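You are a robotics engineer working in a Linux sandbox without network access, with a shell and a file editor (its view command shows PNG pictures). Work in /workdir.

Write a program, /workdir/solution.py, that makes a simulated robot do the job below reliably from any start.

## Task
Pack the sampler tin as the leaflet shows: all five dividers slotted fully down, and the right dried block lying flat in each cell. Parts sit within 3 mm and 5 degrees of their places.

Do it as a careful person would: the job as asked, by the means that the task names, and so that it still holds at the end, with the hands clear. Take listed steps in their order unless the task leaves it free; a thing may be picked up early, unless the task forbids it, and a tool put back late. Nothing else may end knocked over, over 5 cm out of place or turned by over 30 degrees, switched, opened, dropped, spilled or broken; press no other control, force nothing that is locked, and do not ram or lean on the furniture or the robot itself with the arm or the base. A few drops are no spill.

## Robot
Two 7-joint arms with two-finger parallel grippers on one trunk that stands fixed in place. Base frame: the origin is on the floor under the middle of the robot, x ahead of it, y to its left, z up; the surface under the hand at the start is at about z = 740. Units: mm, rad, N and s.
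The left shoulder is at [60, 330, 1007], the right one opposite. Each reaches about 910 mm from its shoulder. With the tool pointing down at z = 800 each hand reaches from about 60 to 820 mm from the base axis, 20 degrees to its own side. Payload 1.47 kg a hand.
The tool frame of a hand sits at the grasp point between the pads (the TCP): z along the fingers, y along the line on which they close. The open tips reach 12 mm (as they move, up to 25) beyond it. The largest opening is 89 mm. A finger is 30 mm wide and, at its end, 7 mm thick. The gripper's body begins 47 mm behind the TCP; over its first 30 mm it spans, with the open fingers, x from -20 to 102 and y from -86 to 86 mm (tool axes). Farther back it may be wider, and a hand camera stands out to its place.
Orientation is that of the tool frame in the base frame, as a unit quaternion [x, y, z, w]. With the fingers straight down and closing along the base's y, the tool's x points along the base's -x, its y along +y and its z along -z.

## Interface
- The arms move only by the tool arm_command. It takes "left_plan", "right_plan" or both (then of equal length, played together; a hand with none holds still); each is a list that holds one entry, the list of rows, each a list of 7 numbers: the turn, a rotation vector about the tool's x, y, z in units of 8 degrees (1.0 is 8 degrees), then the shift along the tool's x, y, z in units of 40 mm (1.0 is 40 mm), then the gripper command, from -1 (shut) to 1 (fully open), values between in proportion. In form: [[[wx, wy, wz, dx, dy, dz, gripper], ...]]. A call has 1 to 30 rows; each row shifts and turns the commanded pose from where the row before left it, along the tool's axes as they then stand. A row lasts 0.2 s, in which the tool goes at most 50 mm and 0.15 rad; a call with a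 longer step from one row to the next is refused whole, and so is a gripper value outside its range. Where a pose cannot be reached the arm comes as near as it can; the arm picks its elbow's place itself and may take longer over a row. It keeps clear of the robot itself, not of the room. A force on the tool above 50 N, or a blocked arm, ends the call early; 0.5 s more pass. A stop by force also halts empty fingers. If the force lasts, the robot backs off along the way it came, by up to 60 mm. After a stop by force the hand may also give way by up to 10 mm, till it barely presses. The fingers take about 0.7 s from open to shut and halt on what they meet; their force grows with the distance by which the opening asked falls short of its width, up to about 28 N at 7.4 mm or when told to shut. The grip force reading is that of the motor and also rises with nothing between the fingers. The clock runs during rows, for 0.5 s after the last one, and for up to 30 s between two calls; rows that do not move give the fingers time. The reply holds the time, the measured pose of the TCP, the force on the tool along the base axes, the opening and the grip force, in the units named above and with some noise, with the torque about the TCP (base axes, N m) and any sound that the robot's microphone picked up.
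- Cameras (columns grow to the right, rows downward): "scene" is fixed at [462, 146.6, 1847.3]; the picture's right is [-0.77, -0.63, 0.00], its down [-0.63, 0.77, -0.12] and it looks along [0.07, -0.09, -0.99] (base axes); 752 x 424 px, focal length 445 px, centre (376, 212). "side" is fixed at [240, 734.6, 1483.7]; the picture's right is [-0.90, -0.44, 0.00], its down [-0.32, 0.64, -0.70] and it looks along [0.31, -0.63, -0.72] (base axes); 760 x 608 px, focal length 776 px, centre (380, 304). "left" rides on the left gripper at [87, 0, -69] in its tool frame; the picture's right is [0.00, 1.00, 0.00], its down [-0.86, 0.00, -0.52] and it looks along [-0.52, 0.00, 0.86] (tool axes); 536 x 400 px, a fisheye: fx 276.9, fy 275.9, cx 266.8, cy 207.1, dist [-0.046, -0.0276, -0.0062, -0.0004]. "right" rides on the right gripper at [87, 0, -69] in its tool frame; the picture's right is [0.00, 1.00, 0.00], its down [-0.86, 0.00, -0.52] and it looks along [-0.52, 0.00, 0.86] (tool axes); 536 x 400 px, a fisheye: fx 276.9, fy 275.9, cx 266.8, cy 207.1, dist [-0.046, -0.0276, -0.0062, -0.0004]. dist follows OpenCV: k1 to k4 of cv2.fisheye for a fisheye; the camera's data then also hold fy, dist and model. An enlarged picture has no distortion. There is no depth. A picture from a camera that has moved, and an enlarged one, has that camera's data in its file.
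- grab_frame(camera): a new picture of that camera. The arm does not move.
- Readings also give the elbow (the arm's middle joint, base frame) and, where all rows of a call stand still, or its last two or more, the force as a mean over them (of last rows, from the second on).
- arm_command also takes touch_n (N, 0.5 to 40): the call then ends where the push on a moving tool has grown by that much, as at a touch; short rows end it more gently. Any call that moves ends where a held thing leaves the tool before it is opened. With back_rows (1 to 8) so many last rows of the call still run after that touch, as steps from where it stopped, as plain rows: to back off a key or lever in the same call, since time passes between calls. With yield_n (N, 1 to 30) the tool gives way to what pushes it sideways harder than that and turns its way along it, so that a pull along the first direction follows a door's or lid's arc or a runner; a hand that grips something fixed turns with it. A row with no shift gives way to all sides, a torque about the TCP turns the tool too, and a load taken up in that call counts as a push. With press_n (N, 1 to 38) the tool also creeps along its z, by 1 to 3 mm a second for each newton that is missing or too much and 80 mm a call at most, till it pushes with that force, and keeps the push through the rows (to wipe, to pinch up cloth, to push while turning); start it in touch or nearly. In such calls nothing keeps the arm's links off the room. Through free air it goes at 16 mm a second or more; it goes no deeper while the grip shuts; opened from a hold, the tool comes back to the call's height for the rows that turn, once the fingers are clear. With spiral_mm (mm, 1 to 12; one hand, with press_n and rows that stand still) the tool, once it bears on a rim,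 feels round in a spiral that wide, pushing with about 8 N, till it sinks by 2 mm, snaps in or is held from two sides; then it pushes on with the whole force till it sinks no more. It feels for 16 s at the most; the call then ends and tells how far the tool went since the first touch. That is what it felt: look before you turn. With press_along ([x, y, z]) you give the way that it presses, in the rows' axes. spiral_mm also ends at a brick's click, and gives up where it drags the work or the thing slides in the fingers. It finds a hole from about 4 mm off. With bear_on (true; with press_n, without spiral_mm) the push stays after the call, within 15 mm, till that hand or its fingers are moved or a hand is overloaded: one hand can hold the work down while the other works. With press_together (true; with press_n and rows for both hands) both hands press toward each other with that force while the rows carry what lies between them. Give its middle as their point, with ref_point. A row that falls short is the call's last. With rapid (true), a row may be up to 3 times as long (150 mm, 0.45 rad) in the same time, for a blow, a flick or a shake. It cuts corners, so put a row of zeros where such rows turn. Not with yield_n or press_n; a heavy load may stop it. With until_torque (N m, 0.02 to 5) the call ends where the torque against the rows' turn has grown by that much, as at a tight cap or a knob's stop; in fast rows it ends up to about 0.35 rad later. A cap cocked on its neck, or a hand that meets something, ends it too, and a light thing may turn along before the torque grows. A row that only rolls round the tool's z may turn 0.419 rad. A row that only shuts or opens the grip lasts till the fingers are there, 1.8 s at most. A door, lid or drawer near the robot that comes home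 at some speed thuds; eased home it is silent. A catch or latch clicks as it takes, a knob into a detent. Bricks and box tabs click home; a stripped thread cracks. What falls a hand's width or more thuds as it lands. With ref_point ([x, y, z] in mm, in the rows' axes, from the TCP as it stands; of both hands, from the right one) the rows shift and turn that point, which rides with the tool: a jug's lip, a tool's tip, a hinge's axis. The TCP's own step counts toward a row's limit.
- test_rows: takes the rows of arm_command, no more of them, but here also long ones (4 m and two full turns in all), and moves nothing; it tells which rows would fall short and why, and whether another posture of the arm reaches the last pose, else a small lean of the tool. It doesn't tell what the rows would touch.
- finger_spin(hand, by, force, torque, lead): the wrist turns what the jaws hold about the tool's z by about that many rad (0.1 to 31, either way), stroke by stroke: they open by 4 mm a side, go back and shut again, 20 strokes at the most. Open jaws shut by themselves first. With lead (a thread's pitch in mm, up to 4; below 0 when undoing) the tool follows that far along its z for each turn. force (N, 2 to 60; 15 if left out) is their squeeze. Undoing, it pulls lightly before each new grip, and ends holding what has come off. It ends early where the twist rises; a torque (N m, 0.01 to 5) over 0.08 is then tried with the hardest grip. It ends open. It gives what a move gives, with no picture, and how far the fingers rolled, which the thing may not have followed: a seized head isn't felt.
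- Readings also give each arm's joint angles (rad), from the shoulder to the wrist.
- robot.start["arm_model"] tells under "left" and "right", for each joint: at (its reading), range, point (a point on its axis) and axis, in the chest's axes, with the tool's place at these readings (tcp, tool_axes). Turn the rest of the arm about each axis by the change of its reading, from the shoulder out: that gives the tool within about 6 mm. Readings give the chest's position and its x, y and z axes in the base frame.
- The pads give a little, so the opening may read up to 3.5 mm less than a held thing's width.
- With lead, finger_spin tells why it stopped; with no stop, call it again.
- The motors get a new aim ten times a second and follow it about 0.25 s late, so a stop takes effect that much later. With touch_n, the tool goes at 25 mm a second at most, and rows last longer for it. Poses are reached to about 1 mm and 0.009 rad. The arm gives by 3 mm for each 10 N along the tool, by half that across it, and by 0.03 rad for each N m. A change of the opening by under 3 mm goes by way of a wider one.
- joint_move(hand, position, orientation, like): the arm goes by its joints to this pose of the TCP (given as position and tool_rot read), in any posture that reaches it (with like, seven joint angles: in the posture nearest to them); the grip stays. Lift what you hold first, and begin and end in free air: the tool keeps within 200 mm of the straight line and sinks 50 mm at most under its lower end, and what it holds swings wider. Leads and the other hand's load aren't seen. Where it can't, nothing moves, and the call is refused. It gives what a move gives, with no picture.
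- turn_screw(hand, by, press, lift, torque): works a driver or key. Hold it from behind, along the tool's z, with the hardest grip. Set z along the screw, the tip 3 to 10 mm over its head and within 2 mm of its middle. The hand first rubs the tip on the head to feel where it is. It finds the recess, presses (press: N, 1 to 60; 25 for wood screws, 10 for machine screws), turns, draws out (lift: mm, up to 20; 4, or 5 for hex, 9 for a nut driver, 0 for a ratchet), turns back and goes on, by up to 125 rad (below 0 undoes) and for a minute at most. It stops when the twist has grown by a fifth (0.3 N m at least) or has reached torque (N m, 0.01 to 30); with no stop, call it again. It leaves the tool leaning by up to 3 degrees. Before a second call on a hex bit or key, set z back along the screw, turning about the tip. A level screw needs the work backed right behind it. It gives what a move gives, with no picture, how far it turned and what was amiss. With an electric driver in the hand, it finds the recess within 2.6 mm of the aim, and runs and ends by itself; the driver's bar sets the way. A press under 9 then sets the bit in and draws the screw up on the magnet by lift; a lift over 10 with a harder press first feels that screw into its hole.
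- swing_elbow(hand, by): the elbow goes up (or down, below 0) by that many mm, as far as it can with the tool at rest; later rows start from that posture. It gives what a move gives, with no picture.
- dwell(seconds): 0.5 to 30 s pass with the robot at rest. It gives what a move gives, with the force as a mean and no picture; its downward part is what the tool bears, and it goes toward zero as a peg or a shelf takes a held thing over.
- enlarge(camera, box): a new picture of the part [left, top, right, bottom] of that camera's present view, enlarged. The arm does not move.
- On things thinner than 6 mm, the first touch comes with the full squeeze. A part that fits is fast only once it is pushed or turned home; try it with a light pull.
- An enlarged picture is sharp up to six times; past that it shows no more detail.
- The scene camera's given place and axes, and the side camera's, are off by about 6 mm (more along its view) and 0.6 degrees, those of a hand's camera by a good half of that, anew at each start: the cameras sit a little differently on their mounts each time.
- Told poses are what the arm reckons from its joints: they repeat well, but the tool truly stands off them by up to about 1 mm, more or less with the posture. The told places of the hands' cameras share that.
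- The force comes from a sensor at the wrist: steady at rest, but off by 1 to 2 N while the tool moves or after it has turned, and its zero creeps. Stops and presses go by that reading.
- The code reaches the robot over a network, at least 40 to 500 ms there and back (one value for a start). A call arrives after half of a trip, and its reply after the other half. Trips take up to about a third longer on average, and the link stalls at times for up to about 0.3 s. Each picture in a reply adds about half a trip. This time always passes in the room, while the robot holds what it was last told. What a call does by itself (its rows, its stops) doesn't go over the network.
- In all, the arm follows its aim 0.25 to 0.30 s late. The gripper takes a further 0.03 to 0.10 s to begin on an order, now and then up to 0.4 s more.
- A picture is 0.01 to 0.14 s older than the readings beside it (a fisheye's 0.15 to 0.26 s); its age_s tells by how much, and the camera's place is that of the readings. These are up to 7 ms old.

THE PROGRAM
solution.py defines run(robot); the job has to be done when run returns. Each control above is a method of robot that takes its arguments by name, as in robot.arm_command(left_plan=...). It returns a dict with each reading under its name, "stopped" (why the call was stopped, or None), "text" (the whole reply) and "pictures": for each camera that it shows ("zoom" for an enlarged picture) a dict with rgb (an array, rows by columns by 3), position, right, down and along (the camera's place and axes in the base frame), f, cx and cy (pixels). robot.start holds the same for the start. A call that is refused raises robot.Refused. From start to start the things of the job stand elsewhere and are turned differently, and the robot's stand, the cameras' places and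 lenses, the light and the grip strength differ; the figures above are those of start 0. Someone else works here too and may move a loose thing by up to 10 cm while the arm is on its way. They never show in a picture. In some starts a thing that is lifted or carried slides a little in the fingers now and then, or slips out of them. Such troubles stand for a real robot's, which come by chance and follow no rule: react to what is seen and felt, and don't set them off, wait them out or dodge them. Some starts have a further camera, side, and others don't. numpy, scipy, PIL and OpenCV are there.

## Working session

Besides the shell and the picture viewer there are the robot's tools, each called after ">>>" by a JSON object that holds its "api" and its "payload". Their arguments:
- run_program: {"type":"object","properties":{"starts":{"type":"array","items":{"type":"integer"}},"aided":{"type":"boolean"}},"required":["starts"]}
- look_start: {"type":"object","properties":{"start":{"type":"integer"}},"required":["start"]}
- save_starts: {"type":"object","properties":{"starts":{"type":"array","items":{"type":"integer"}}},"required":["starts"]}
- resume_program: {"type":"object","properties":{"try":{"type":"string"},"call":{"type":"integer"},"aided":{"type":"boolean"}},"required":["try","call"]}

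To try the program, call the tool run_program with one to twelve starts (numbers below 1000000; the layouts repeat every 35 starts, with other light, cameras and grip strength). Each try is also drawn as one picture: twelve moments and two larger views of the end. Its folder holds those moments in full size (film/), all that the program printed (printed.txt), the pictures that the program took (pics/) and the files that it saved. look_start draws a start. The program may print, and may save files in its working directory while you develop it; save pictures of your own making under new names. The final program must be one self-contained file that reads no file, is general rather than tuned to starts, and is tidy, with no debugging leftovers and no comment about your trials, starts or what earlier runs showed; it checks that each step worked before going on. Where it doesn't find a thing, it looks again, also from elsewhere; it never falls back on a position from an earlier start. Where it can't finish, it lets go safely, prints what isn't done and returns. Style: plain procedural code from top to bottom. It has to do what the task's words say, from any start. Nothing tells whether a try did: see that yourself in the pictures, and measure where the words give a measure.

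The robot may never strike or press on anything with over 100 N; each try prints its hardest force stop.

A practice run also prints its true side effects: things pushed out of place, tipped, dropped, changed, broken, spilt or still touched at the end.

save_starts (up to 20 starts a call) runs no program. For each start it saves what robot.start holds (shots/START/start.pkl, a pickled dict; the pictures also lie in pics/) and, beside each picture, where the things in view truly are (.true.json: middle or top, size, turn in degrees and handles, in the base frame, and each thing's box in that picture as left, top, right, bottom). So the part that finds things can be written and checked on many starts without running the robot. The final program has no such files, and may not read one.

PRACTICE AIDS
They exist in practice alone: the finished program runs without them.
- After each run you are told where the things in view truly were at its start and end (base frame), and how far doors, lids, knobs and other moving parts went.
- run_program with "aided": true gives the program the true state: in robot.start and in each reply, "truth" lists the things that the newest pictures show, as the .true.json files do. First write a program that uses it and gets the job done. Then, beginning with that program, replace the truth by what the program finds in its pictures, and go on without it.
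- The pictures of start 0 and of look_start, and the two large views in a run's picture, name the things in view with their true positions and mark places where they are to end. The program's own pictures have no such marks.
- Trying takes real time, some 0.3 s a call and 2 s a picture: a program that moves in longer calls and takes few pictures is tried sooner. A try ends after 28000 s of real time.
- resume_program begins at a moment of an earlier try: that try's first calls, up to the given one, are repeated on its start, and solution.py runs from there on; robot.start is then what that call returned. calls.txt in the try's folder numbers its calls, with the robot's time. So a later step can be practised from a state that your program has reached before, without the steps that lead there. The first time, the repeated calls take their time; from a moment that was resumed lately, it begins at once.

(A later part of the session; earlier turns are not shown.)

```bash
cd /workdir && wc -l src/*.py && cat src/a_core.py && cat build.sh ed.py
```

```text
  403 src/a_core.py
  280 src/b_fit.py
  139 src/c_find.py
  256 src/d_handle.py
  116 src/e_main.py
   65 src/z_dev.py
 1259 total
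"""Pack the sampler tin: two long dividers, three short ones, then twelve dried blocks.

Lengths are in mm and angles in degrees. A pose is a 4 x 4 matrix in the base frame.
"""
import functools
import itertools

import cv2
import numpy as np
from numpy.linalg import inv, norm
from scipy import ndimage
from scipy.optimize import least_squares
from scipy.spatial.transform import Rotation

TABLE = 740.0
TRAVEL = TABLE + 125
SIDE = {"left": 1, "right": -1}
OTHER = {"left": "right", "right": "left"}
WIDE = 89.0
FIELD = 1.03

PATTERN = [["strawberry", "corn", "pea", "beef"],
           ["corn", "beef", "beef", "corn"],
           ["beef", "pea", "corn", "strawberry"]]
DIVIDERS = ["long divider", "short divider"]
BLOCKS = ["beef", "pea", "corn", "strawberry"]
SIZE = {"long divider": np.array([199.0, 3, 22]), "short divider": np.array([149.0, 3, 22]),
        **{kind: np.array([42.0, 42, 32]) for kind in BLOCKS}}
NOTCHES = {"long divider": [(-50, 0, 7), (0, 0, 7), (50, 0, 7)], "short divider": [(-25, 0, -7), (25, 0, -7)]}
ROUGHNESS = {"beef": 1.2, "pea": 2.5, "corn": 2.3, "strawberry": 3.0}

# Each colour is a line in the plane of log(red / green) and log(green / blue), with the table's wood at zero.
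COLOURS = {"wood": [(-0.06, -0.13), (0.03, 0.07)], "grey": [(-0.26, -0.40), (-0.06, -0.10)],
           "beef": [(0.01, -0.18), (0.04, -0.08)], "pea": [(-0.36, 0.10), (-0.42, 0.40)],
           "corn": [(-0.14, 0.10), (0.05, 0.50)], "strawberry": [(0.25, -0.33), (0.60, -0.35)],
           "long divider": [(-0.50, -0.32), (-0.90, -0.33)], "short divider": [(0.15, -0.03), (0.38, 0.30)]}

S = {}


class Trouble(Exception):
    """A step did not work."""


# ---------------------------------------------------------------- poses

def first(items):
    return items[0]


def shift(x=0.0, y=0.0, z=0.0):
    T = np.eye(4)
    T[:3, 3] = x, y, z
    return T


def twist(v):
    """The pose of a shift v[:3] and a rotation vector v[3:]."""
    T = shift(*v[:3])
    T[:3, :3] = cv2.Rodrigues(np.radians(np.array(v[3:], float)))[0]
    return T


def untwist(T):
    return np.r_[T[:3, 3], Rotation.from_matrix(T[:3, :3]).as_rotvec(degrees=True)]


def turn(axis, angle):
    return twist(np.eye(6)[3 + "xyz".index(axis)] * angle)


def apply(T, points):
    return np.asarray(points, float) @ T[:3, :3].T + T[:3, 3]


def unit(v):
    return v / np.maximum(norm(v, axis=-1, keepdims=True), 1e-9)


def heading(v):
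    return np.degrees(np.arctan2(v[1], v[0]))


def angle_between(a, b):
    return np.degrees(np.arctan2(norm(np.cross(a, b)), np.dot(a, b)))


def distance(A, B):
    """How far apart two poses are, as seen from above."""
    return norm((A - B)[:2, 3])


def levelled(T):
    return shift(*T[:3, 3]) @ turn("z", heading(T[:3, 0]))


def tilt_of(T):
    """How far a part's z axis is from upright, either way up."""
    return np.degrees(np.arccos(min(1.0, abs(T[2, 2]))))


def pointing_down(place, yaw, lean=0.0):
    """A tool pose with the camera on the side yaw, the fingers leaning toward that side."""
    return shift(*place) @ turn("z", yaw) @ turn("x", 180) @ turn("y", lean)


def corners(size):
    return np.array(list(itertools.product((-0.5, 0.5), repeat=3))) * size


def grid(*axes):
    return np.stack(np.meshgrid(*axes, indexing="ij"), -1).squeeze()


def beyond(T, size, points):
    """How far points lie outside a box; below zero inside it."""
    return np.max(abs(apply(inv(T), points)) - np.array(size) / 2, axis=-1)


def inside(T, size, points):
    return beyond(T, size, points) < 0


def entry(T, size, eye, ways):
    """After how many of their lengths the ways from eye enter a box; infinity for those that miss it."""
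    start, way = apply(inv(T), eye), ways @ T[:3, :3] + 1e-12
    a, b = (-np.array(size) / 2 - start) / way, (np.array(size) / 2 - start) / way
    into = np.maximum(np.minimum(a, b).max(-1), 0)
    return np.where(into < np.maximum(a, b).min(-1), into, np.inf)


def crosses(T, size, eye, ways):
    return entry(T, size, eye, ways) < 1


# ---------------------------------------------------------------- the arms

def tip_length(opening):
    """How far the fingertips reach beyond the TCP; they swing forward as they close."""
    return np.sqrt(55 ** 2 - (35.5 - (WIDE - opening) / 2) ** 2) - 30


def gripper_boxes(opening):
    """The fingers, their backs, their links and the body as (pose, size) in the tool frame."""
    y, z = opening / 2, tip_length(opening)
    parts = [((0, y + 3.5, z - 20), (31, 7, 40)), ((0, y + 10, z - 27), (18, 8, 30)),
             ((0, y + 14, z - 56), (34, 26, 36)), ((0, y / 2 + 38, z - 70), (30, 50, 40))]
    return [(shift(*np.multiply(place, (1, side, 1))), np.array(size)) for place, size in parts for side in (1, -1)] + [
        (shift(z=-105), np.array([76, 110, 90]))]


def shoulder(hand):
    return np.array([60.0, 330.0 * SIDE[hand], 1007.0])


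def posture(hand, T):
    """With the elbow up: shoulder-to-wrist distance, forearm twist, wrist bend and wrist roll."""
    upper, fore, z = 297.7, 351.2, T[:3, 2]
    flange = T[:3, 3] - 247 * z - shoulder(hand)
    forearm = flange * [1, 1, 0]
    for _ in range(6):
        out = unit(forearm - (forearm @ z) * z)
        wrist = flange - 76 * out
        span, level = norm(wrist), unit(wrist * [1, 1, 0])
        inner = np.arccos(np.clip((fore ** 2 + span ** 2 - upper ** 2) / (2 * fore * span), -1, 1))
        pitch = np.arcsin(wrist[2] / span) - inner - 0.2225
        forearm = level * np.cos(pitch) + [0, 0, np.sin(pitch)]
    under = level * np.sin(pitch) - [0, 0, np.cos(pitch)]
    roll = np.degrees(np.arctan2(out @ T[:3, 1], out @ T[:3, 0]))
    return span, angle_between(under, z - (z @ forearm) * forearm), angle_between(forearm, z), roll


def strain(hand, T):
    """How awkward a tool pose is for the arm: 0 is easy, infinity is out of reach."""
    span, wrung, bend, roll = posture(hand, T)
    if not 230 < span < 642 or wrung > 95 or not 17 < bend < 150 or abs(roll) > 142:
        return np.inf
    excess = [(span - 610) / 25, (310 - span) / 40, (wrung - 50) / 40, (30 - bend) / 10, (abs(roll) - 95) / 40]
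    return np.sum(np.maximum(excess, 0) ** 2)


def command(control, **arguments):
    """Use one of the controls that move the robot, and keep its readings."""
    try:
        S["reading"] = getattr(S["robot"], control)(**arguments)
    except S["robot"].Refused as refusal:
        raise Trouble(f"{control} was refused: {refusal}") from refusal


def tool(hand):
    T = shift(*S["reading"][hand + "_position"])
    T[:3, :3] = Rotation.from_quat(S["reading"][hand + "_tool_rot"]).as_matrix()
    return T


def gap(hand):
    return S["reading"][hand + "_finger_gap"]


def lean_and_yaw(hand, T, roll):
    """Split an orientation into a lean and a yaw that counts the wrist's full turns."""
    z = T[:3, 2]
    lean = unit(np.cross([0, 0, -1.0], z)) * angle_between([0, 0, -1.0], z)
    yaw = heading(twist([0, 0, 0, *-lean])[:3, :3] @ T[:3, 0])
    near = heading(T[:3, 3] - 247 * z - shoulder(hand)) + roll
    return np.r_[T[:3, 3], lean, near + (yaw - near + 180) % 360 - 180]


def rows_through(hand, poses, step):
    """Rows that lead from the commanded pose through these poses, never past the wrist's stop."""
    last = S["aim"][hand]
    a = lean_and_yaw(hand, last, SIDE[hand] * np.degrees(S["reading"][hand + "_joint angles"][6]))
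    rows = []
    for T in poses:
        b = lean_and_yaw(hand, T, posture(hand, T)[3])
        count = int(np.ceil(max(norm((b - a)[:3]) / step, (norm((b - a)[3:6]) + abs(b - a)[6]) / 8.3, 1e-3)))
        for v in np.linspace(a, b, count + 1)[1:]:
            here = twist(v[:6]) @ pointing_down([0, 0, 0], v[6])
            change = untwist(inv(last) @ here)
            rows.append([*change[3:] / 8, *change[:3] / 40, S["opening"][hand] / (WIDE / 2) - 1])
            last = here
        a = b
    return np.array(rows).tolist()


def move(hand, *poses, opening=None, step=45.0, **options):
    """Go through the poses. Returns why the arm stopped early, or None."""
    if opening is not None:
        S["opening"][hand] = float(np.clip(opening, 0, WIDE))
    poses = poses or [S["aim"][hand]]
    rows = rows_through(hand, poses, step)
    for at in range(0, len(rows), 30):
        command("arm_command", **{hand + "_plan": [rows[at:at + 30]]}, **options)
        why = S["reading"]["stopped"] or next((key for key in S["reading"] if "out of reach" in key), None)
        if why:
            S["aim"][hand] = tool(hand)
            return why
    S["aim"][hand] = poses[-1]
    return None


def go(hand, *poses, **options):
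    """A move that has to get there."""
    why = move(hand, *poses, **options)
    if why:
        raise Trouble(why)


def settle():
    """Let the arms come to rest, since they follow late and a picture is older than its readings."""
    if S["settled"] is not S["reading"]:
        command("dwell", seconds=0.6)
        S["settled"] = S["reading"]


def go_exactly(hand, *poses, **options):
    """A move that makes up for what the arm is off at its end."""
    go(hand, *poses, **options)
    for _ in range(3):
        settle()
        error = untwist(inv(poses[-1]) @ tool(hand))
        if norm(error[:3]) < 0.9 and norm(error[3:]) < 0.5:
            return
        S["aim"][hand] = poses[-1] @ twist(0.8 * error)
        go(hand, poses[-1])


def raised(T, height):
    return shift(z=height) @ T


def aloft(T):
    """The pose above T at which the hand and its load clear everything on the table."""
    return raised(T, max(0, TRAVEL - T[2, 3]))


def rest_pose(hand):
    return pointing_down([390, 340 * SIDE[hand], 990], 0)


def parked(hand):
    return norm((S["aim"][hand] - rest_pose(hand))[:3, 3]) < 20


def halfway(hand, T):
    """An easy pose between the rest pose and T."""
    return shift(*shoulder(hand)) @ turn("z", heading(T[:3, 3] - shoulder(hand))) @ pointing_down([520, 0, -70], 0)


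def park(hand):
    """Go to the rest pose, the last part by the joints, which keeps the elbow from swinging out sideways."""
    if parked(hand):
        return
    rest = rest_pose(hand)
    if S["aim"][hand][2, 3] < TRAVEL + 60:
        move(hand, aloft(S["aim"][hand]), halfway(hand, S["aim"][hand]))
    try:
        command("joint_move", hand=hand, position=rest[:3, 3].tolist(), like=[0, -0.4, 0, 2.4, 0, 1.2, 0],
                orientation=Rotation.from_matrix(rest[:3, :3]).as_quat().tolist())
        S["aim"][hand] = tool(hand)
    except Trouble as trouble:
        print(f"going another way: {trouble}")
    if not parked(hand):
        go(hand, rest)


def make_way(hand, T):
    """Get the other hand out of the way, and this one ready to go to T without its elbow standing out."""
    park(OTHER[hand])
    if parked(hand):
        go(hand, halfway(hand, T))
    elif SIDE[hand] * S["reading"][hand + "_elbow"][1] > 400:
        command("swing_elbow", hand=hand, by=40)


# ---------------------------------------------------------------- the cameras

def seat(hand):
    """The told pose of a hand's camera in the tool frame."""
    return shift(86.65, 0, -68.65 - 0.25 * SIDE[hand]) @ turn("y", -31.15) @ turn("z", 90)


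def as_view(camera, picture, hide_load=True):
    """A picture with its camera's pose, and a mask of the pixels that show the room."""
    T = shift(*picture["position"])
    T[:3, :3] = np.c_[picture["right"], picture["down"], picture["along"]]
    view = {**picture, "camera": camera, "pose": T @ S["mount"].get(camera, np.eye(4))}
    height, width = picture["rgb"].shape[:2]
    ways = rays(view, grid(np.arange(2, height, 4), np.arange(2, width, 4))[..., ::-1])
    clear = ways @ T[:3, 2] > np.cos(FIELD)
    if camera in SIDE:
        load = [(S["held"][camera][1], SIZE[S["held"][camera][0]] + 4)] if camera in S["held"] and hide_load else []
        for pose, size in gripper_boxes(gap(camera)) + load:
            clear &= ~crosses(tool(camera) @ pose, size + 2, view["pose"][:3, 3], 500 * ways)
    view["clear"] = cv2.resize(clear.astype("u1"), (width, height), interpolation=cv2.INTER_NEAREST)
    return view


def project(view, points):
    """Pixel places of points."""
    x, y, z = np.moveaxis(apply(inv(view["pose"]), points), -1, 0)
    if "dist" in view:
        r = np.hypot(x, y) + 1e-9
        theta = np.minimum(np.arctan2(r, z), 1.25)
        scale = theta * np.polyval([*view["dist"][::-1], 1], theta ** 2) / r
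    else:
        scale = 1 / np.maximum(z, 1e-3)
    return np.stack([view["cx"] + view["f"] * x * scale, view["cy"] + view.get("fy", view["f"]) * y * scale], -1)


def rays(view, pixels):
    """Unit directions of pixels in the base frame."""
    flat = (np.asarray(pixels, float) - [view["cx"], view["cy"]]) / [view["f"], view.get("fy", view["f"])]
    if "dist" in view:
        theta = np.linspace(0, 1.25, 500)
        r = norm(flat, axis=-1, keepdims=True) + 1e-9
        flat *= np.tan(np.interp(r, theta * np.polyval([*view["dist"][::-1], 1], theta ** 2), theta)) / r
    return unit(np.concatenate([flat, np.ones_like(flat[..., :1])], -1)) @ view["pose"][:3, :3].T


def look(hand, hide_load=True):
    settle()
    return as_view(hand, S["robot"].grab_frame(camera=hand)["pictures"][hand], hide_load)


def zoom(hand, middle, width):
    """An enlarged picture from the hand's camera that is so wide at this point."""
    settle()
    lens = {**S["lens"][hand], "pose": tool(hand) @ seat(hand) @ S["mount"][hand]}
    pixels = project(lens, middle + corners([width, width, 0]) @ lens["pose"][:3, :3].T)
    size = np.array(lens["rgb"].shape[1::-1])
    low = np.clip(pixels.min(0), 0, size - 30)
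    high = np.clip(pixels.max(0), low + 30, size)
    return as_view(hand, S["robot"].enlarge(camera=hand, box=np.r_[low, high].tolist())["pictures"]["zoom"])


def vantage(hand, eye, target):
    """A tool pose, in the plane of the arm, that has the camera at or near eye and the target well in its picture."""
    eye = np.array(eye, float)
    for _ in range(40):
        found = [(np.inf, None)]
        for lean in range(-12, 61, 4):
            T = pointing_down([0, 0, 0], heading(eye - shoulder(hand)), lean)
            T[:3, 3] = eye - apply(T, seat(hand)[:3, 3])
            aside, down, _ = np.degrees(np.arcsin(unit(apply(inv(T @ seat(hand)), target))))
            if abs(aside) < 35 and -27 < down < 22 and T[2, 3] > TRAVEL - 20:
                found.append((strain(hand, T) + ((down + 11) / 20) ** 2, T))
        cost, T = min(found, key=first)
        if cost < 3.5:
            return T
        outward = (eye - shoulder(hand)) * [1, 1, 0]
        if norm(outward) < 550:
            eye += 6 * unit(outward) + [0, 0, 6]
        else:
            eye += 12 * unit(-outward) + [0, 0, 2]
    raise Trouble("a place cannot be viewed")


def take_post(hand, eye, target):
    """Bring a hand's camera to eye, with the other hand out of the way."""
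    T = vantage(hand, eye, np.array(target, float))
    make_way(hand, T)
    go(hand, T, opening=None if hand in S["held"] else WIDE)
#!/bin/bash
# build.sh [dev [extra.py]]
cd /workdir; cat src/[a-y]_*.py > solution.py
if [ -n "$1" ]; then cat $2 src/z_dev.py < /dev/null >> solution.py; fi
python -m py_compile solution.py && wc -l solution.py
"tiny editing helpers"
import glob,re
def _find(text):
    fs=[f for f in sorted(glob.glob('/workdir/src/*.py')) if text in open(f).read()]
    assert fs,'not found: '+text[:70]
    return fs[0]
def rep(a,b):
    f=_find(a);s=open(f).read();assert s.count(a)==1,'twice: '+a[:70];open(f,'w').write(s.replace(a,b))
def fn(name,new):
    f=_find('\ndef %s('%name);s=open(f).read();a=s.index('\ndef %s('%name)+1
    m=re.search(r'\n\n\n',s[a:]);b=a+m.start() if m else len(s)-1
    open(f,'w').write(s[:a]+new.strip('\n')+s[b:] if new else s[:a-3]+s[b:])
```

```bash
cd /workdir && cat src/b_fit.py
```

```text
# ---------------------------------------------------------------- reading pictures

def chroma(view):
    level = np.log(cv2.GaussianBlur(view["rgb"].astype("f4"), (0, 0), 0.7 if "dist" in view else 1.3) + 6)
    return level[..., :2] - level[..., 1:]


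def stain(view, kind):
    """An image that is 1 where the picture has the colour of this kind of part."""
    if "colours" not in view:
        tint = chroma(view) - S["wood"][view["camera"]]
        burnt = view["rgb"][..., 0] > 247
        tint[burnt, 0] = np.maximum(tint[burnt, 0], 0.25 * tint[burnt, 1] - 0.13)
        distances = []
        for a, b in np.array(list(COLOURS.values()), "f4"):
            along = np.clip((tint - a) @ (b - a) / norm(b - a) ** 2, 0, 1)
            distances.append(norm(tint - a - along[..., None] * (b - a), axis=-1))
        view["colours"] = np.argmin(distances, axis=0)
    return (view["colours"] == list(COLOURS).index(kind)).astype("f4")


def sample(view, image, points):
    """The values of an image where a grid of points appears in it; zero outside."""
    return cv2.remap(image, (project(view, points) - 0.5).astype("f4"), None, cv2.INTER_LINEAR)


def plane_points(T, radius, pitch):
    steps = np.arange(-round(radius / pitch), round(radius / pitch) + 1) * pitch
    return apply(T, grid(steps, steps, [0]))


def blend(pictures, points):
    """The (view, image) pairs laid onto a grid of points; views from straight above count most."""
    total, weights = 0, 1e-3
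    for view, image in pictures:
        weight = sample(view, view["clear"], points) * unit(view["pose"][:3, 3] - points)[..., 2] ** 6
        total, weights = total + weight * sample(view, image, points), weights + weight
    return (total / weights).astype("f4")


def best_match(image, T, pitch, angles, rate):
    """The rating and the pose of the place and turn that rate likes best in an image of the plane of T."""
    middle, found = (len(image) - 1) / 2, []
    for angle in angles:
        turned = cv2.warpAffine(image, cv2.getRotationMatrix2D((middle, middle), -float(angle), 1), image.shape)
        _, rating, _, (y, x) = cv2.minMaxLoc(rate(turned))
        found.append((rating, T @ turn("z", angle) @ shift((x - middle) * pitch, (y - middle) * pitch)))
    return max(found, key=first)


def feature_points(pictures):
    """The points in space where matching features of the (view, mask) pairs meet."""
    seen, points = [], [np.zeros((0, 3))]
    for view, mask in pictures:
        grey = cv2.cvtColor(view["rgb"], cv2.COLOR_RGB2GRAY)
        keys, marks = cv2.SIFT_create(contrastThreshold=0.015).detectAndCompute(grey, np.uint8(mask * view["clear"]))
        if keys:
            seen.append((view["pose"][:3, 3], rays(view, np.array([key.pt for key in keys]) + 0.25), marks))
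    for (a, rays_a, marks_a), (b, rays_b, marks_b) in itertools.combinations(seen, 2):
        pairs = cv2.BFMatcher(crossCheck=True).match(marks_a, marks_b)
        u, v = rays_a[[pair.queryIdx for pair in pairs]], rays_b[[pair.trainIdx for pair in pairs]]
        normal = np.cross(u, v)
        depth = np.sum(np.cross(b - a, v) * normal, axis=1) / (np.sum(normal ** 2, axis=1) + 1e-9)
        points.append((a + u * depth[:, None])[abs(unit(normal) @ (b - a)) < 0.008 * depth])
    return np.vstack(points)


def main_plane(points, tolerance):
    """The pose, z up and y level, of the plane on which most of the points lie."""
    if len(points) < 12:
        raise Trouble("too little of it was seen")
    a, b, c = points[np.random.default_rng(0).integers(len(points), size=(3, 500))]
    normals = unit(np.cross(b - a, c - a))
    near = (abs(points @ normals.T - np.sum(normals * a, axis=1)) < tolerance) & normals.any(axis=1)
    points = points[near[:, near.sum(0).argmax()]]
    normal = np.linalg.eigh(np.cov(points.T))[1][:, 0]
    normal *= np.sign(normal[2])
    return shift(*points.mean(0)) @ turn("z", heading(normal)) @ turn("y", angle_between(normal, [0, 0, 1]))


def box_outline(size, eye):
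    """The edges that bound a box as seen from eye: their two ends and their outward direction."""
    half, axes, edges = np.array(size) / 2, np.eye(3), []
    for along, a, b in itertools.product(range(3), (-1, 1), (-1, 1)):
        i, j = (along + 1) % 3, (along + 2) % 3
        if (a * eye[i] > half[i]) != (b * eye[j] > half[j]):
            out = a * axes[i] + b * axes[j]
            edges.append([(out - axes[along]) * half, (out + axes[along]) * half, out])
    return edges


def trace(view, image, T, edges, reach, order=1, blur=0.7, spacing=2.0, screens=()):
    """Look across edges, given in the frame T, for a fall (order 1) or a ridge (order 2) of the image.

    Gives a row for each visible point of the edges: its place, the direction across the edge, and how far off
    and how strong the fall or ridge is. Screens are boxes that may stand in the way.
    """
    eye, points, across = view["pose"][:3, 3], [], []
    for a, b, out in edges:
        a, b = apply(T, [a, b])
        count, normal = max(4, round(norm(b - a) / spacing)), unit(np.cross(b - a, a - eye))
        points += list(a + (np.arange(count)[:, None] + 0.5) / count * (b - a))
        across += [normal * np.sign(normal @ T[:3, :3] @ out)] * count
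    points, across, pitch = np.array(points), np.array(across), blur / 3
    steps = np.arange(-round(reach / pitch) - 9, round(reach / pitch) + 10) * pitch
    lines = points[:, None] + across[:, None] * steps[:, None]
    strength = -ndimage.gaussian_filter1d(sample(view, image, lines), 3, order=order) * 2.5 * 3 ** order
    clear = ndimage.minimum_filter1d(sample(view, view["clear"], lines), 13) > 0
    peaks = clear & (strength == ndimage.maximum_filter1d(strength, 3)) & (abs(steps) <= reach)
    i, k = np.arange(len(points)), np.argmax(np.maximum(strength, 0) * peaks * (2 - (steps / reach) ** 2), axis=1)
    before, best, after = strength[i, k - 1], strength[i, k], strength[i, k + 1]
    offset = steps[k] + pitch * (after - before) / np.maximum(4 * best - 2 * before - 2 * after, 1e-6)
    visible = clear[:, len(steps) // 2]
    for pose, size in screens:
        visible &= ~crosses(pose, size, eye, points - eye)
    return np.c_[points, across, offset * (k > 0), best * (k > 0)][visible]


def fit_pose(traced, T, spread, reaches, tolerance=1.4):
    """Move a pose, by about spread, till the edges that traced(pose, reach) finds agree with it.

    Returns the share of the visible outline that was found within the tolerance, and the pose.
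    """
    start, share = T, 0.0
    for reach in reaches:
        found = np.vstack(traced(T, reach))
        across, offset, strength = found[:, 3:6] @ T[:3, :3], found[:, 6], np.minimum(found[:, 7], 1)
        slope = np.c_[across, np.radians(np.cross(apply(inv(T), found[:, :3]), across))]
        stiffness, change = np.diag(1 / np.square(spread)), np.zeros(6)
        for width in np.geomspace(reach, max(reach / 6, tolerance / 3), 8):
            weight = (strength / tolerance) ** 2 / (1 + ((offset - slope @ change) / width) ** 2)
            change = np.linalg.solve((slope.T * weight) @ slope + stiffness,
                                     (slope.T * weight) @ offset - stiffness @ untwist(inv(start) @ T))
        T = T @ twist(change)
        share = np.sum((strength > 0.5) & (abs(offset - slope @ change) < tolerance)) / max(len(found), 25)
    return share, T


# ---------------------------------------------------------------- the shapes of the things

def fit_mount(view):
    """How a hand's camera sits off its told place, from the outline of the open fingers."""
    finger = np.array([[[11, 44.35, 11.05], [-10, 44.35, 11.05], [0, -1, 1]],
                       [[-14.1, 44.15, 6], [-14.1, 44.15, -22], [-1, -1, 0]],
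                       [[14.3, 47, 11.8], [14.3, 50.3, 11.8], [1, 0, 1]],
                       [[15.1, 51.9, 11], [15.1, 51.9, -2], [1, 1, 0]],
                       [[7.9, 58.25, -1], [7.9, 58.3, -20], [1, 1, 0]]])
    edges, darkness = np.r_[finger, finger * [1, -1, 1]], view["rgb"].max(-1) / np.float32(-40)
    whole, to_tool = {**view, "clear": np.ones_like(view["clear"])}, inv(seat(view["camera"]))
    share, seen = fit_pose(lambda T, reach: [trace(whole, darkness, T @ to_tool, edges, reach, 1, 0.4, 0.7)],
                           view["pose"], [3, 3, 3, 0.25, 0.25, 0.25], (12, 8, 5, 3, 2, 1, 1), 0.7)
    return share, inv(seen) @ view["pose"]


def trace_part(view, kind, T, reach, screens=()):
    """A part's outline: a little inside the tips of a block's grains; of a standing divider, only the top."""
    edges = box_outline(SIZE[kind] - (kind in BLOCKS) * np.array([1.7, 1.7, 3]), apply(inv(T), view["pose"][:3, 3]))
    if kind in DIVIDERS and tilt_of(T) < 25:
        edges = [edge for edge in edges if edge[2][2] * T[2, 2] > 0]
    return trace(view, stain(view, kind), T, edges, reach, screens=screens)


def trace_surface(points, kind, T, reach):
    """Points on a block's faces as rows like those of trace."""
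    local = apply(inv(T), points)
    out = abs(local) - SIZE[kind] / 2 + ROUGHNESS[kind]
    across = (np.eye(3)[out.argmax(1)] * np.sign(local)) @ T[:3, :3].T
    return np.c_[points, across, out.max(1), np.full(len(points), 0.7)][abs(out.max(1)) < 2 * reach]


def fit_part(views, kind, T, spread, reaches, screens=(), points=None):
    def traced(pose, reach):
        surface = [] if points is None else [trace_surface(points, kind, pose, reach)]
        return [trace_part(view, kind, pose, reach, screens) for view in views] + surface
    return fit_pose(traced, T, spread, reaches, 2.4 if kind in BLOCKS else 1.2)


def trace_tin(view, T, reach):
    """The bright lines of the tin's rim on its four sides, and the outlines of the dividers in it."""
    rim = np.array([[[100.8, -70, 12.6], [100.8, 70, 12.6], [1, 0, 0]], [[-95, 76, 12.6], [95, 76, 12.6], [0, 1, 0]]])
    blocks = [(T @ place, SIZE[kind] + 3) for kind, place in S["packed"] if kind in BLOCKS]
    shine = view["rgb"][..., 2] / np.float32(30)
    return [trace(view, shine, T, [side], reach, order=2, screens=blocks) for side in (*rim, *rim * [-1, -1, 1])] + [
        trace_part(view, kind, T @ place, reach, blocks + tin_walls(T)) for kind, place in S["packed"] if kind in DIVIDERS]


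def tin_walls(T):
    return [(T @ shift(101.5 * side), np.array([3, 156, 26])) for side in (1, -1)] + [
        (T @ shift(0, 76.5 * side), np.array([206, 3, 26])) for side in (1, -1)]


def rate_tin(image):
    """How much of the rim's bright line surrounds each pixel, at one pixel a millimetre."""
    rating = 0
    for axis, half, length in ((0, 101, 141), (1, 76, 191)):
        smooth = ndimage.uniform_filter1d(image, 15, 1 - axis)
        ridge = smooth - np.maximum(np.roll(smooth, 2, axis), np.roll(smooth, -2, axis))
        line = ndimage.uniform_filter1d(cv2.dilate(np.clip(ridge / 6, 0, 1), None), length, 1 - axis)
        rating = rating + np.roll(line, half, axis) + np.roll(line, -half, axis)
    return rating / 4


def search_tin(views, middle, radius):
    plane = shift(middle[0], middle[1], TABLE + 30.6)
    image = blend([(view, view["rgb"][..., 2]) for view in views], plane_points(plane, radius, 1))
    return best_match(image, plane, 1, np.arange(0, 180, 1.5), rate_tin)[1] @ shift(z=-12.6)


def fit_tin(views, T):
    """The share of the rim that was found, with the worst side counting half, and the tin's pose."""
    _, T = fit_pose(lambda pose, reach: [rows for view in views for rows in trace_tin(view, pose, reach)],
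                    T, [6, 6, 0.5, 0.2, 0.2, 4], (5, 3, 1.5))
    sides = [np.vstack(rows)[:, 7] > 0.5 for rows in zip(*[trace_tin(view, T, 1.2)[:4] for view in views])]
    whole = np.concatenate(sides)
    return (whole.sum() / max(len(whole), 50) + min((side.sum() + 8) / (len(side) + 8) for side in sides)) / 2, T


def search_parts(views, kind, middle, radius):
    """The rough poses of the parts of a kind around middle that are not packed yet."""
    block, (length, width, _) = kind in BLOCKS, SIZE[kind]
    plane = shift(middle[0], middle[1], TABLE + (31 if block else 20))
    spots = plane_points(plane, radius, 2)
    image = blend([(view, stain(view, kind)) for view in views], spots)
    image *= inside(shift(590, 40, TABLE), (600, 1220, 200), spots) & ~np.any([inside(*box, spots) for box in S["leaflet"]], axis=0)
    image = image if block else cv2.dilate(image, None)
    taken, found = [S["tin"] @ place for name, place in S["packed"] if name == kind], []
    while len(found) < 6:
        for pose in taken + found[-1:]:
            image *= ~inside(pose, (length + 4, width + (4 if block else 24), 99), spots)
        rating, pose = best_match(image, plane, 2, range(0, 90, 9) if block else np.arange(0, 180, 1.5),
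                                  lambda turned: cv2.blur(turned, (int(width / 2), int(length / 2))))
        if rating < 0.5:
            break
        found.append(pose)
    return found


def fit_block(views, kind, near, screens):
    """A block's pose from close views: the plane of its upper face, then that face's outline, then all of it."""
    points = feature_points([(view, stain(view, kind)) for view in views])
    plane = main_plane(points[inside(shift(*near[:3, 3]), (50, 50, 110), points)], 2.5)
    spots = plane_points(plane, 45, 1)
    face = np.min([sample(view, stain(view, kind), spots) for view in views], axis=0)
    found = []
    for width, depth, roll, turns in ((41, 16, 0, 90), (31, 21, 90, 180)):
        for angle in range(0, turns, 30):
            top = best_match(face, plane, 1, range(angle, angle + 30, 3), lambda image: cv2.blur(image, (width, 41)))[1]
            guess = top @ shift(z=ROUGHNESS[kind] - depth) @ turn("x", roll)
            pose = fit_part(views, kind, guess, [6, 6, 3, 6, 6, 12], (8, 5, 3, 3), screens, points)[1]
            found.append(fit_part(views, kind, pose, [0.01] * 6, (4,), screens))
    return max(found, key=first)


def cover(views, kind, T, screens):
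    """By how many pixels those of its colour outnumber the others, where a part at this pose would show."""
    count = 0
    for view in views:
        eye, ways = view["pose"][:3, 3], rays(view, np.argwhere(view["clear"])[:, ::-1] + 0.5)
        shown = crosses(T, SIZE[kind], eye, 1000 * ways)
        ways, votes = ways[shown], 2 * stain(view, kind)[view["clear"] > 0][shown] - 1
        for box in screens:
            votes *= entry(*box, eye, ways) > entry(T, SIZE[kind], eye, ways)
        count += votes.sum()
    return count


def fit_divider(views, kind, near, screens):
    """A divider's pose from close views: standing, or else lying with its notches on the proper side."""
    guesses = [raised(near, TABLE + height - near[2, 3]) @ turn("x", roll) for height in (3, 18, 33) for roll in (55, 90, 125)]
    lying = [fit_part(views, kind, guess, [15, 15, 15, 20, 10, 5], (14, 9, 5, 3, 2), screens) for guess in guesses]
    standing = fit_part(views, kind, near, [8, 8, 8, 0.01, 5, 3], (10, 6, 3, 2), screens)
    share, pose = max([standing] + [(share, pose) for share, pose in lying if share > 0.6 and tilt_of(pose) > 30],
                      key=lambda fit: fit[0] * cover(views, kind, fit[1], screens))
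    if tilt_of(pose) < 30:
        return share, pose
    notches = np.array(NOTCHES[kind])[:, None] + grid([-1, 0, 1], [0], range(-3, 4)).reshape(-1, 3)
    return share, min(pose, pose @ turn("x", 180),
                      key=lambda T: sum(sample(view, stain(view, kind), apply(T, notches)).sum() for view in views))
```

```bash
cd /workdir && cat src/c_find.py
```

```text
# ---------------------------------------------------------------- finding the things

def calibrate(hand):
    """Look at the open fingers over the bare table, for the camera's true place and its colour cast."""
    S["mount"][hand] = np.eye(4)
    for x, y in ((500, 330), (470, 390), (470, 240)):
        go(hand, pointing_down([x, y * SIDE[hand], TRAVEL], 0, 20), opening=WIDE)
        view = look(hand)
        share, mount = fit_mount(view)
        if share > 0.8:
            S["lens"][hand], S["mount"][hand] = view, mount
            S["wood"][hand] = np.median(chroma(view)[265:335, 170:360], axis=(0, 1))
            return
    raise Trouble(f"the {hand} camera does not show the fingers")


def viewer(T):
    """The hand that is to look at a place: the nearer one, or rather the one that is already at work."""
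    return min(SIDE, key=lambda hand: distance(T, shift(*shoulder(hand))) + 220 * parked(hand))


def find_leaflet():
    """The space in and behind the leaflet, from the features of its print that stand high above the table."""
    views = []
    for y in (170, 50, -70, 280):
        take_post("left", (600, y, TABLE + 310), (780, y, TABLE))
        views.append((look("left"), 1))
        points = feature_points(views)
        points = points[inside(shift(1000, 50, TABLE + 190), (500, 800, 250), points)]
        if len(points) > 40:
            return [(main_plane(points, 6) @ shift(z=-200), np.array([700, 640, 400]))]
    return []


def measure_tin(hand, guess):
    """Look for the tin from above guess."""
    for height in (230, 290, 260):
        take_post(hand, guess[:3, 3] + [0, 0, height], guess[:3, 3])
        views = [look(hand)]
        share, pose = max(fit_tin(views, guess), fit_tin(views, search_tin(views, guess[:2, 3], 260)), key=first)
        if share > 0.65:
            S["tin"] = pose if pose[:3, 0] @ S["tin"][:3, 0] > 0 else pose @ turn("z", 180)
            return
        guess = pose if share > 0.4 else guess
    raise Trouble("the tin was not found")


def align(hand):
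    """Turn a camera about the TCP till it shows the tin in one and the same place however the wrist is rolled."""
    middle, views = S["tin"][:3, 3], []
    posts = [[pointing_down(middle, heading(middle - shoulder(hand)), lean) @ shift(z=-220) @ turn("z", roll)
              for roll in (-80, 80, 0)] for lean in range(12, 57, 4)]
    posts = min(posts, key=lambda poses: sum(strain(hand, T) for T in poses))
    make_way(hand, posts[0])
    for T in posts:
        go(hand, T)
        views.append(look(hand))
    seen = [(view, project(view, pose[:3, 3])) for view in views for share, pose in [fit_tin([view], S["tin"])] if share > 0.75]
    camera = seat(hand) @ S["mount"][hand]

    def scatter(v):
        spots = []
        for view, pixel in seen:
            pose = view["pose"] @ inv(camera) @ twist([0, 0, 0, *v]) @ camera
            way = rays({**view, "pose": pose}, pixel)
            spots.append(pose[:3, 3] + way * (middle[2] - pose[2, 3]) / way[2])
        return np.r_[np.ravel(spots - np.mean(spots, axis=0)), v @ camera[:3, :3] * [0.7, 0.7, 10]]

    if len(seen) > 1:
        S["mount"][hand] = inv(seat(hand)) @ twist([0, 0, 0, *least_squares(scatter, np.zeros(3)).x]) @ camera


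def track_tin(hand, views):
    """Bring the tin's pose up to date from these views, or else look for it anew."""
    share, pose = fit_tin(views, S["tin"])
    if share > 0.75:
        S["tin"] = pose
    else:
        measure_tin(hand, S["tin"])


def survey(spread=0):
    """Look over the whole table for the tin and the loose parts. With spread, from other places."""
    views = []
    for hand in ("right", "left"):
        for x, y in ((590 - spread, 380), (670, 260 + spread / 2), (560 - spread, 170), (650, 60 - spread)):
            take_post(hand, (x, y * SIDE[hand], TABLE + 340), (x, y * SIDE[hand], TABLE))
            views.append(look(hand))
    measure_tin("left", S["tin"] if S["packed"] else search_tin(views, (620, 50), 340))
    S["loose"] = [(kind, pose) for kind in SIZE for pose in search_parts(views, kind, (590, 40), 640)]


def misses_near(T, radius):
    return sum(distance(T, miss) < radius and angle_between(T[:3, 0], miss[:3, 0]) < 15 for miss in S["misses"])


def choose(kind):
    """The loose part to take next: one that lies on the tin, else the nearest that has not given trouble."""
    poses = [pose for name, pose in S["loose"] if name == kind]
    if not poses:
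        raise Trouble(f"no loose {kind} was found")
    return min(poses, key=lambda pose: pose[0, 3] - 400 * on_tin(pose) + 150 * misses_near(pose, 25))


def on_tin(T):
    return inside(S["tin"], (226, 176, 200), T[:3, 3])


def inspect(kind, guess):
    """The exact pose of the part at or near guess, from close views."""
    block = kind in BLOCKS
    offsets = [(20, 35, 185), (20, -35, 185), (-40, 0, 185)] if block else [(0, y, 195) for y in (80, 0, -80)]
    S["loose"] = [(name, pose) for name, pose in S["loose"] if pose is not guess]
    for _ in range(3):
        hand, guess, wide, close = viewer(guess), levelled(guess), [], []
        for eye in guess[:3, 3] + offsets if block else apply(guess, offsets):
            take_post(hand, eye, guess[:3, 3])
            wide.append(look(hand))
            close.append(zoom(hand, guess[:3, 3], 100) if block else wide[-1])
        if on_tin(guess):
            track_tin(hand, wide)
        near = min(search_parts(wide, kind, guess[:2, 3], 150 if block else 220),
                   key=lambda pose: distance(pose, guess), default=None)
        if near is None:
            break
        if distance(near, guess) < 20 and (block or abs(near[:3, 0] @ guess[:3, 0]) > 0.9):
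            screens = tin_walls(S["tin"]) + [(S["tin"] @ place, SIZE[name]) for name, place in S["packed"]]
            share, pose = (fit_block if block else fit_divider)(close, kind, near, screens)
            if block and on_tin(pose) and tilt_of(pose) < 9 and 1 < (pose - S["tin"])[2, 3] < 10:
                flat = raised(levelled(pose), 7 - (pose - S["tin"])[2, 3])
                share, pose = fit_part(close, kind, flat, [3, 3, 0.3, 0.1, 0.1, 3], (5, 3, 3), screens)
            if share > 0.6:
                S["loose"] = [(name, other) for name, other in S["loose"] if name != kind or distance(other, pose) > 20]
                return pose
        guess = near
    S["misses"].append(guess)
    raise Trouble(f"the {kind} is not where it was")
```

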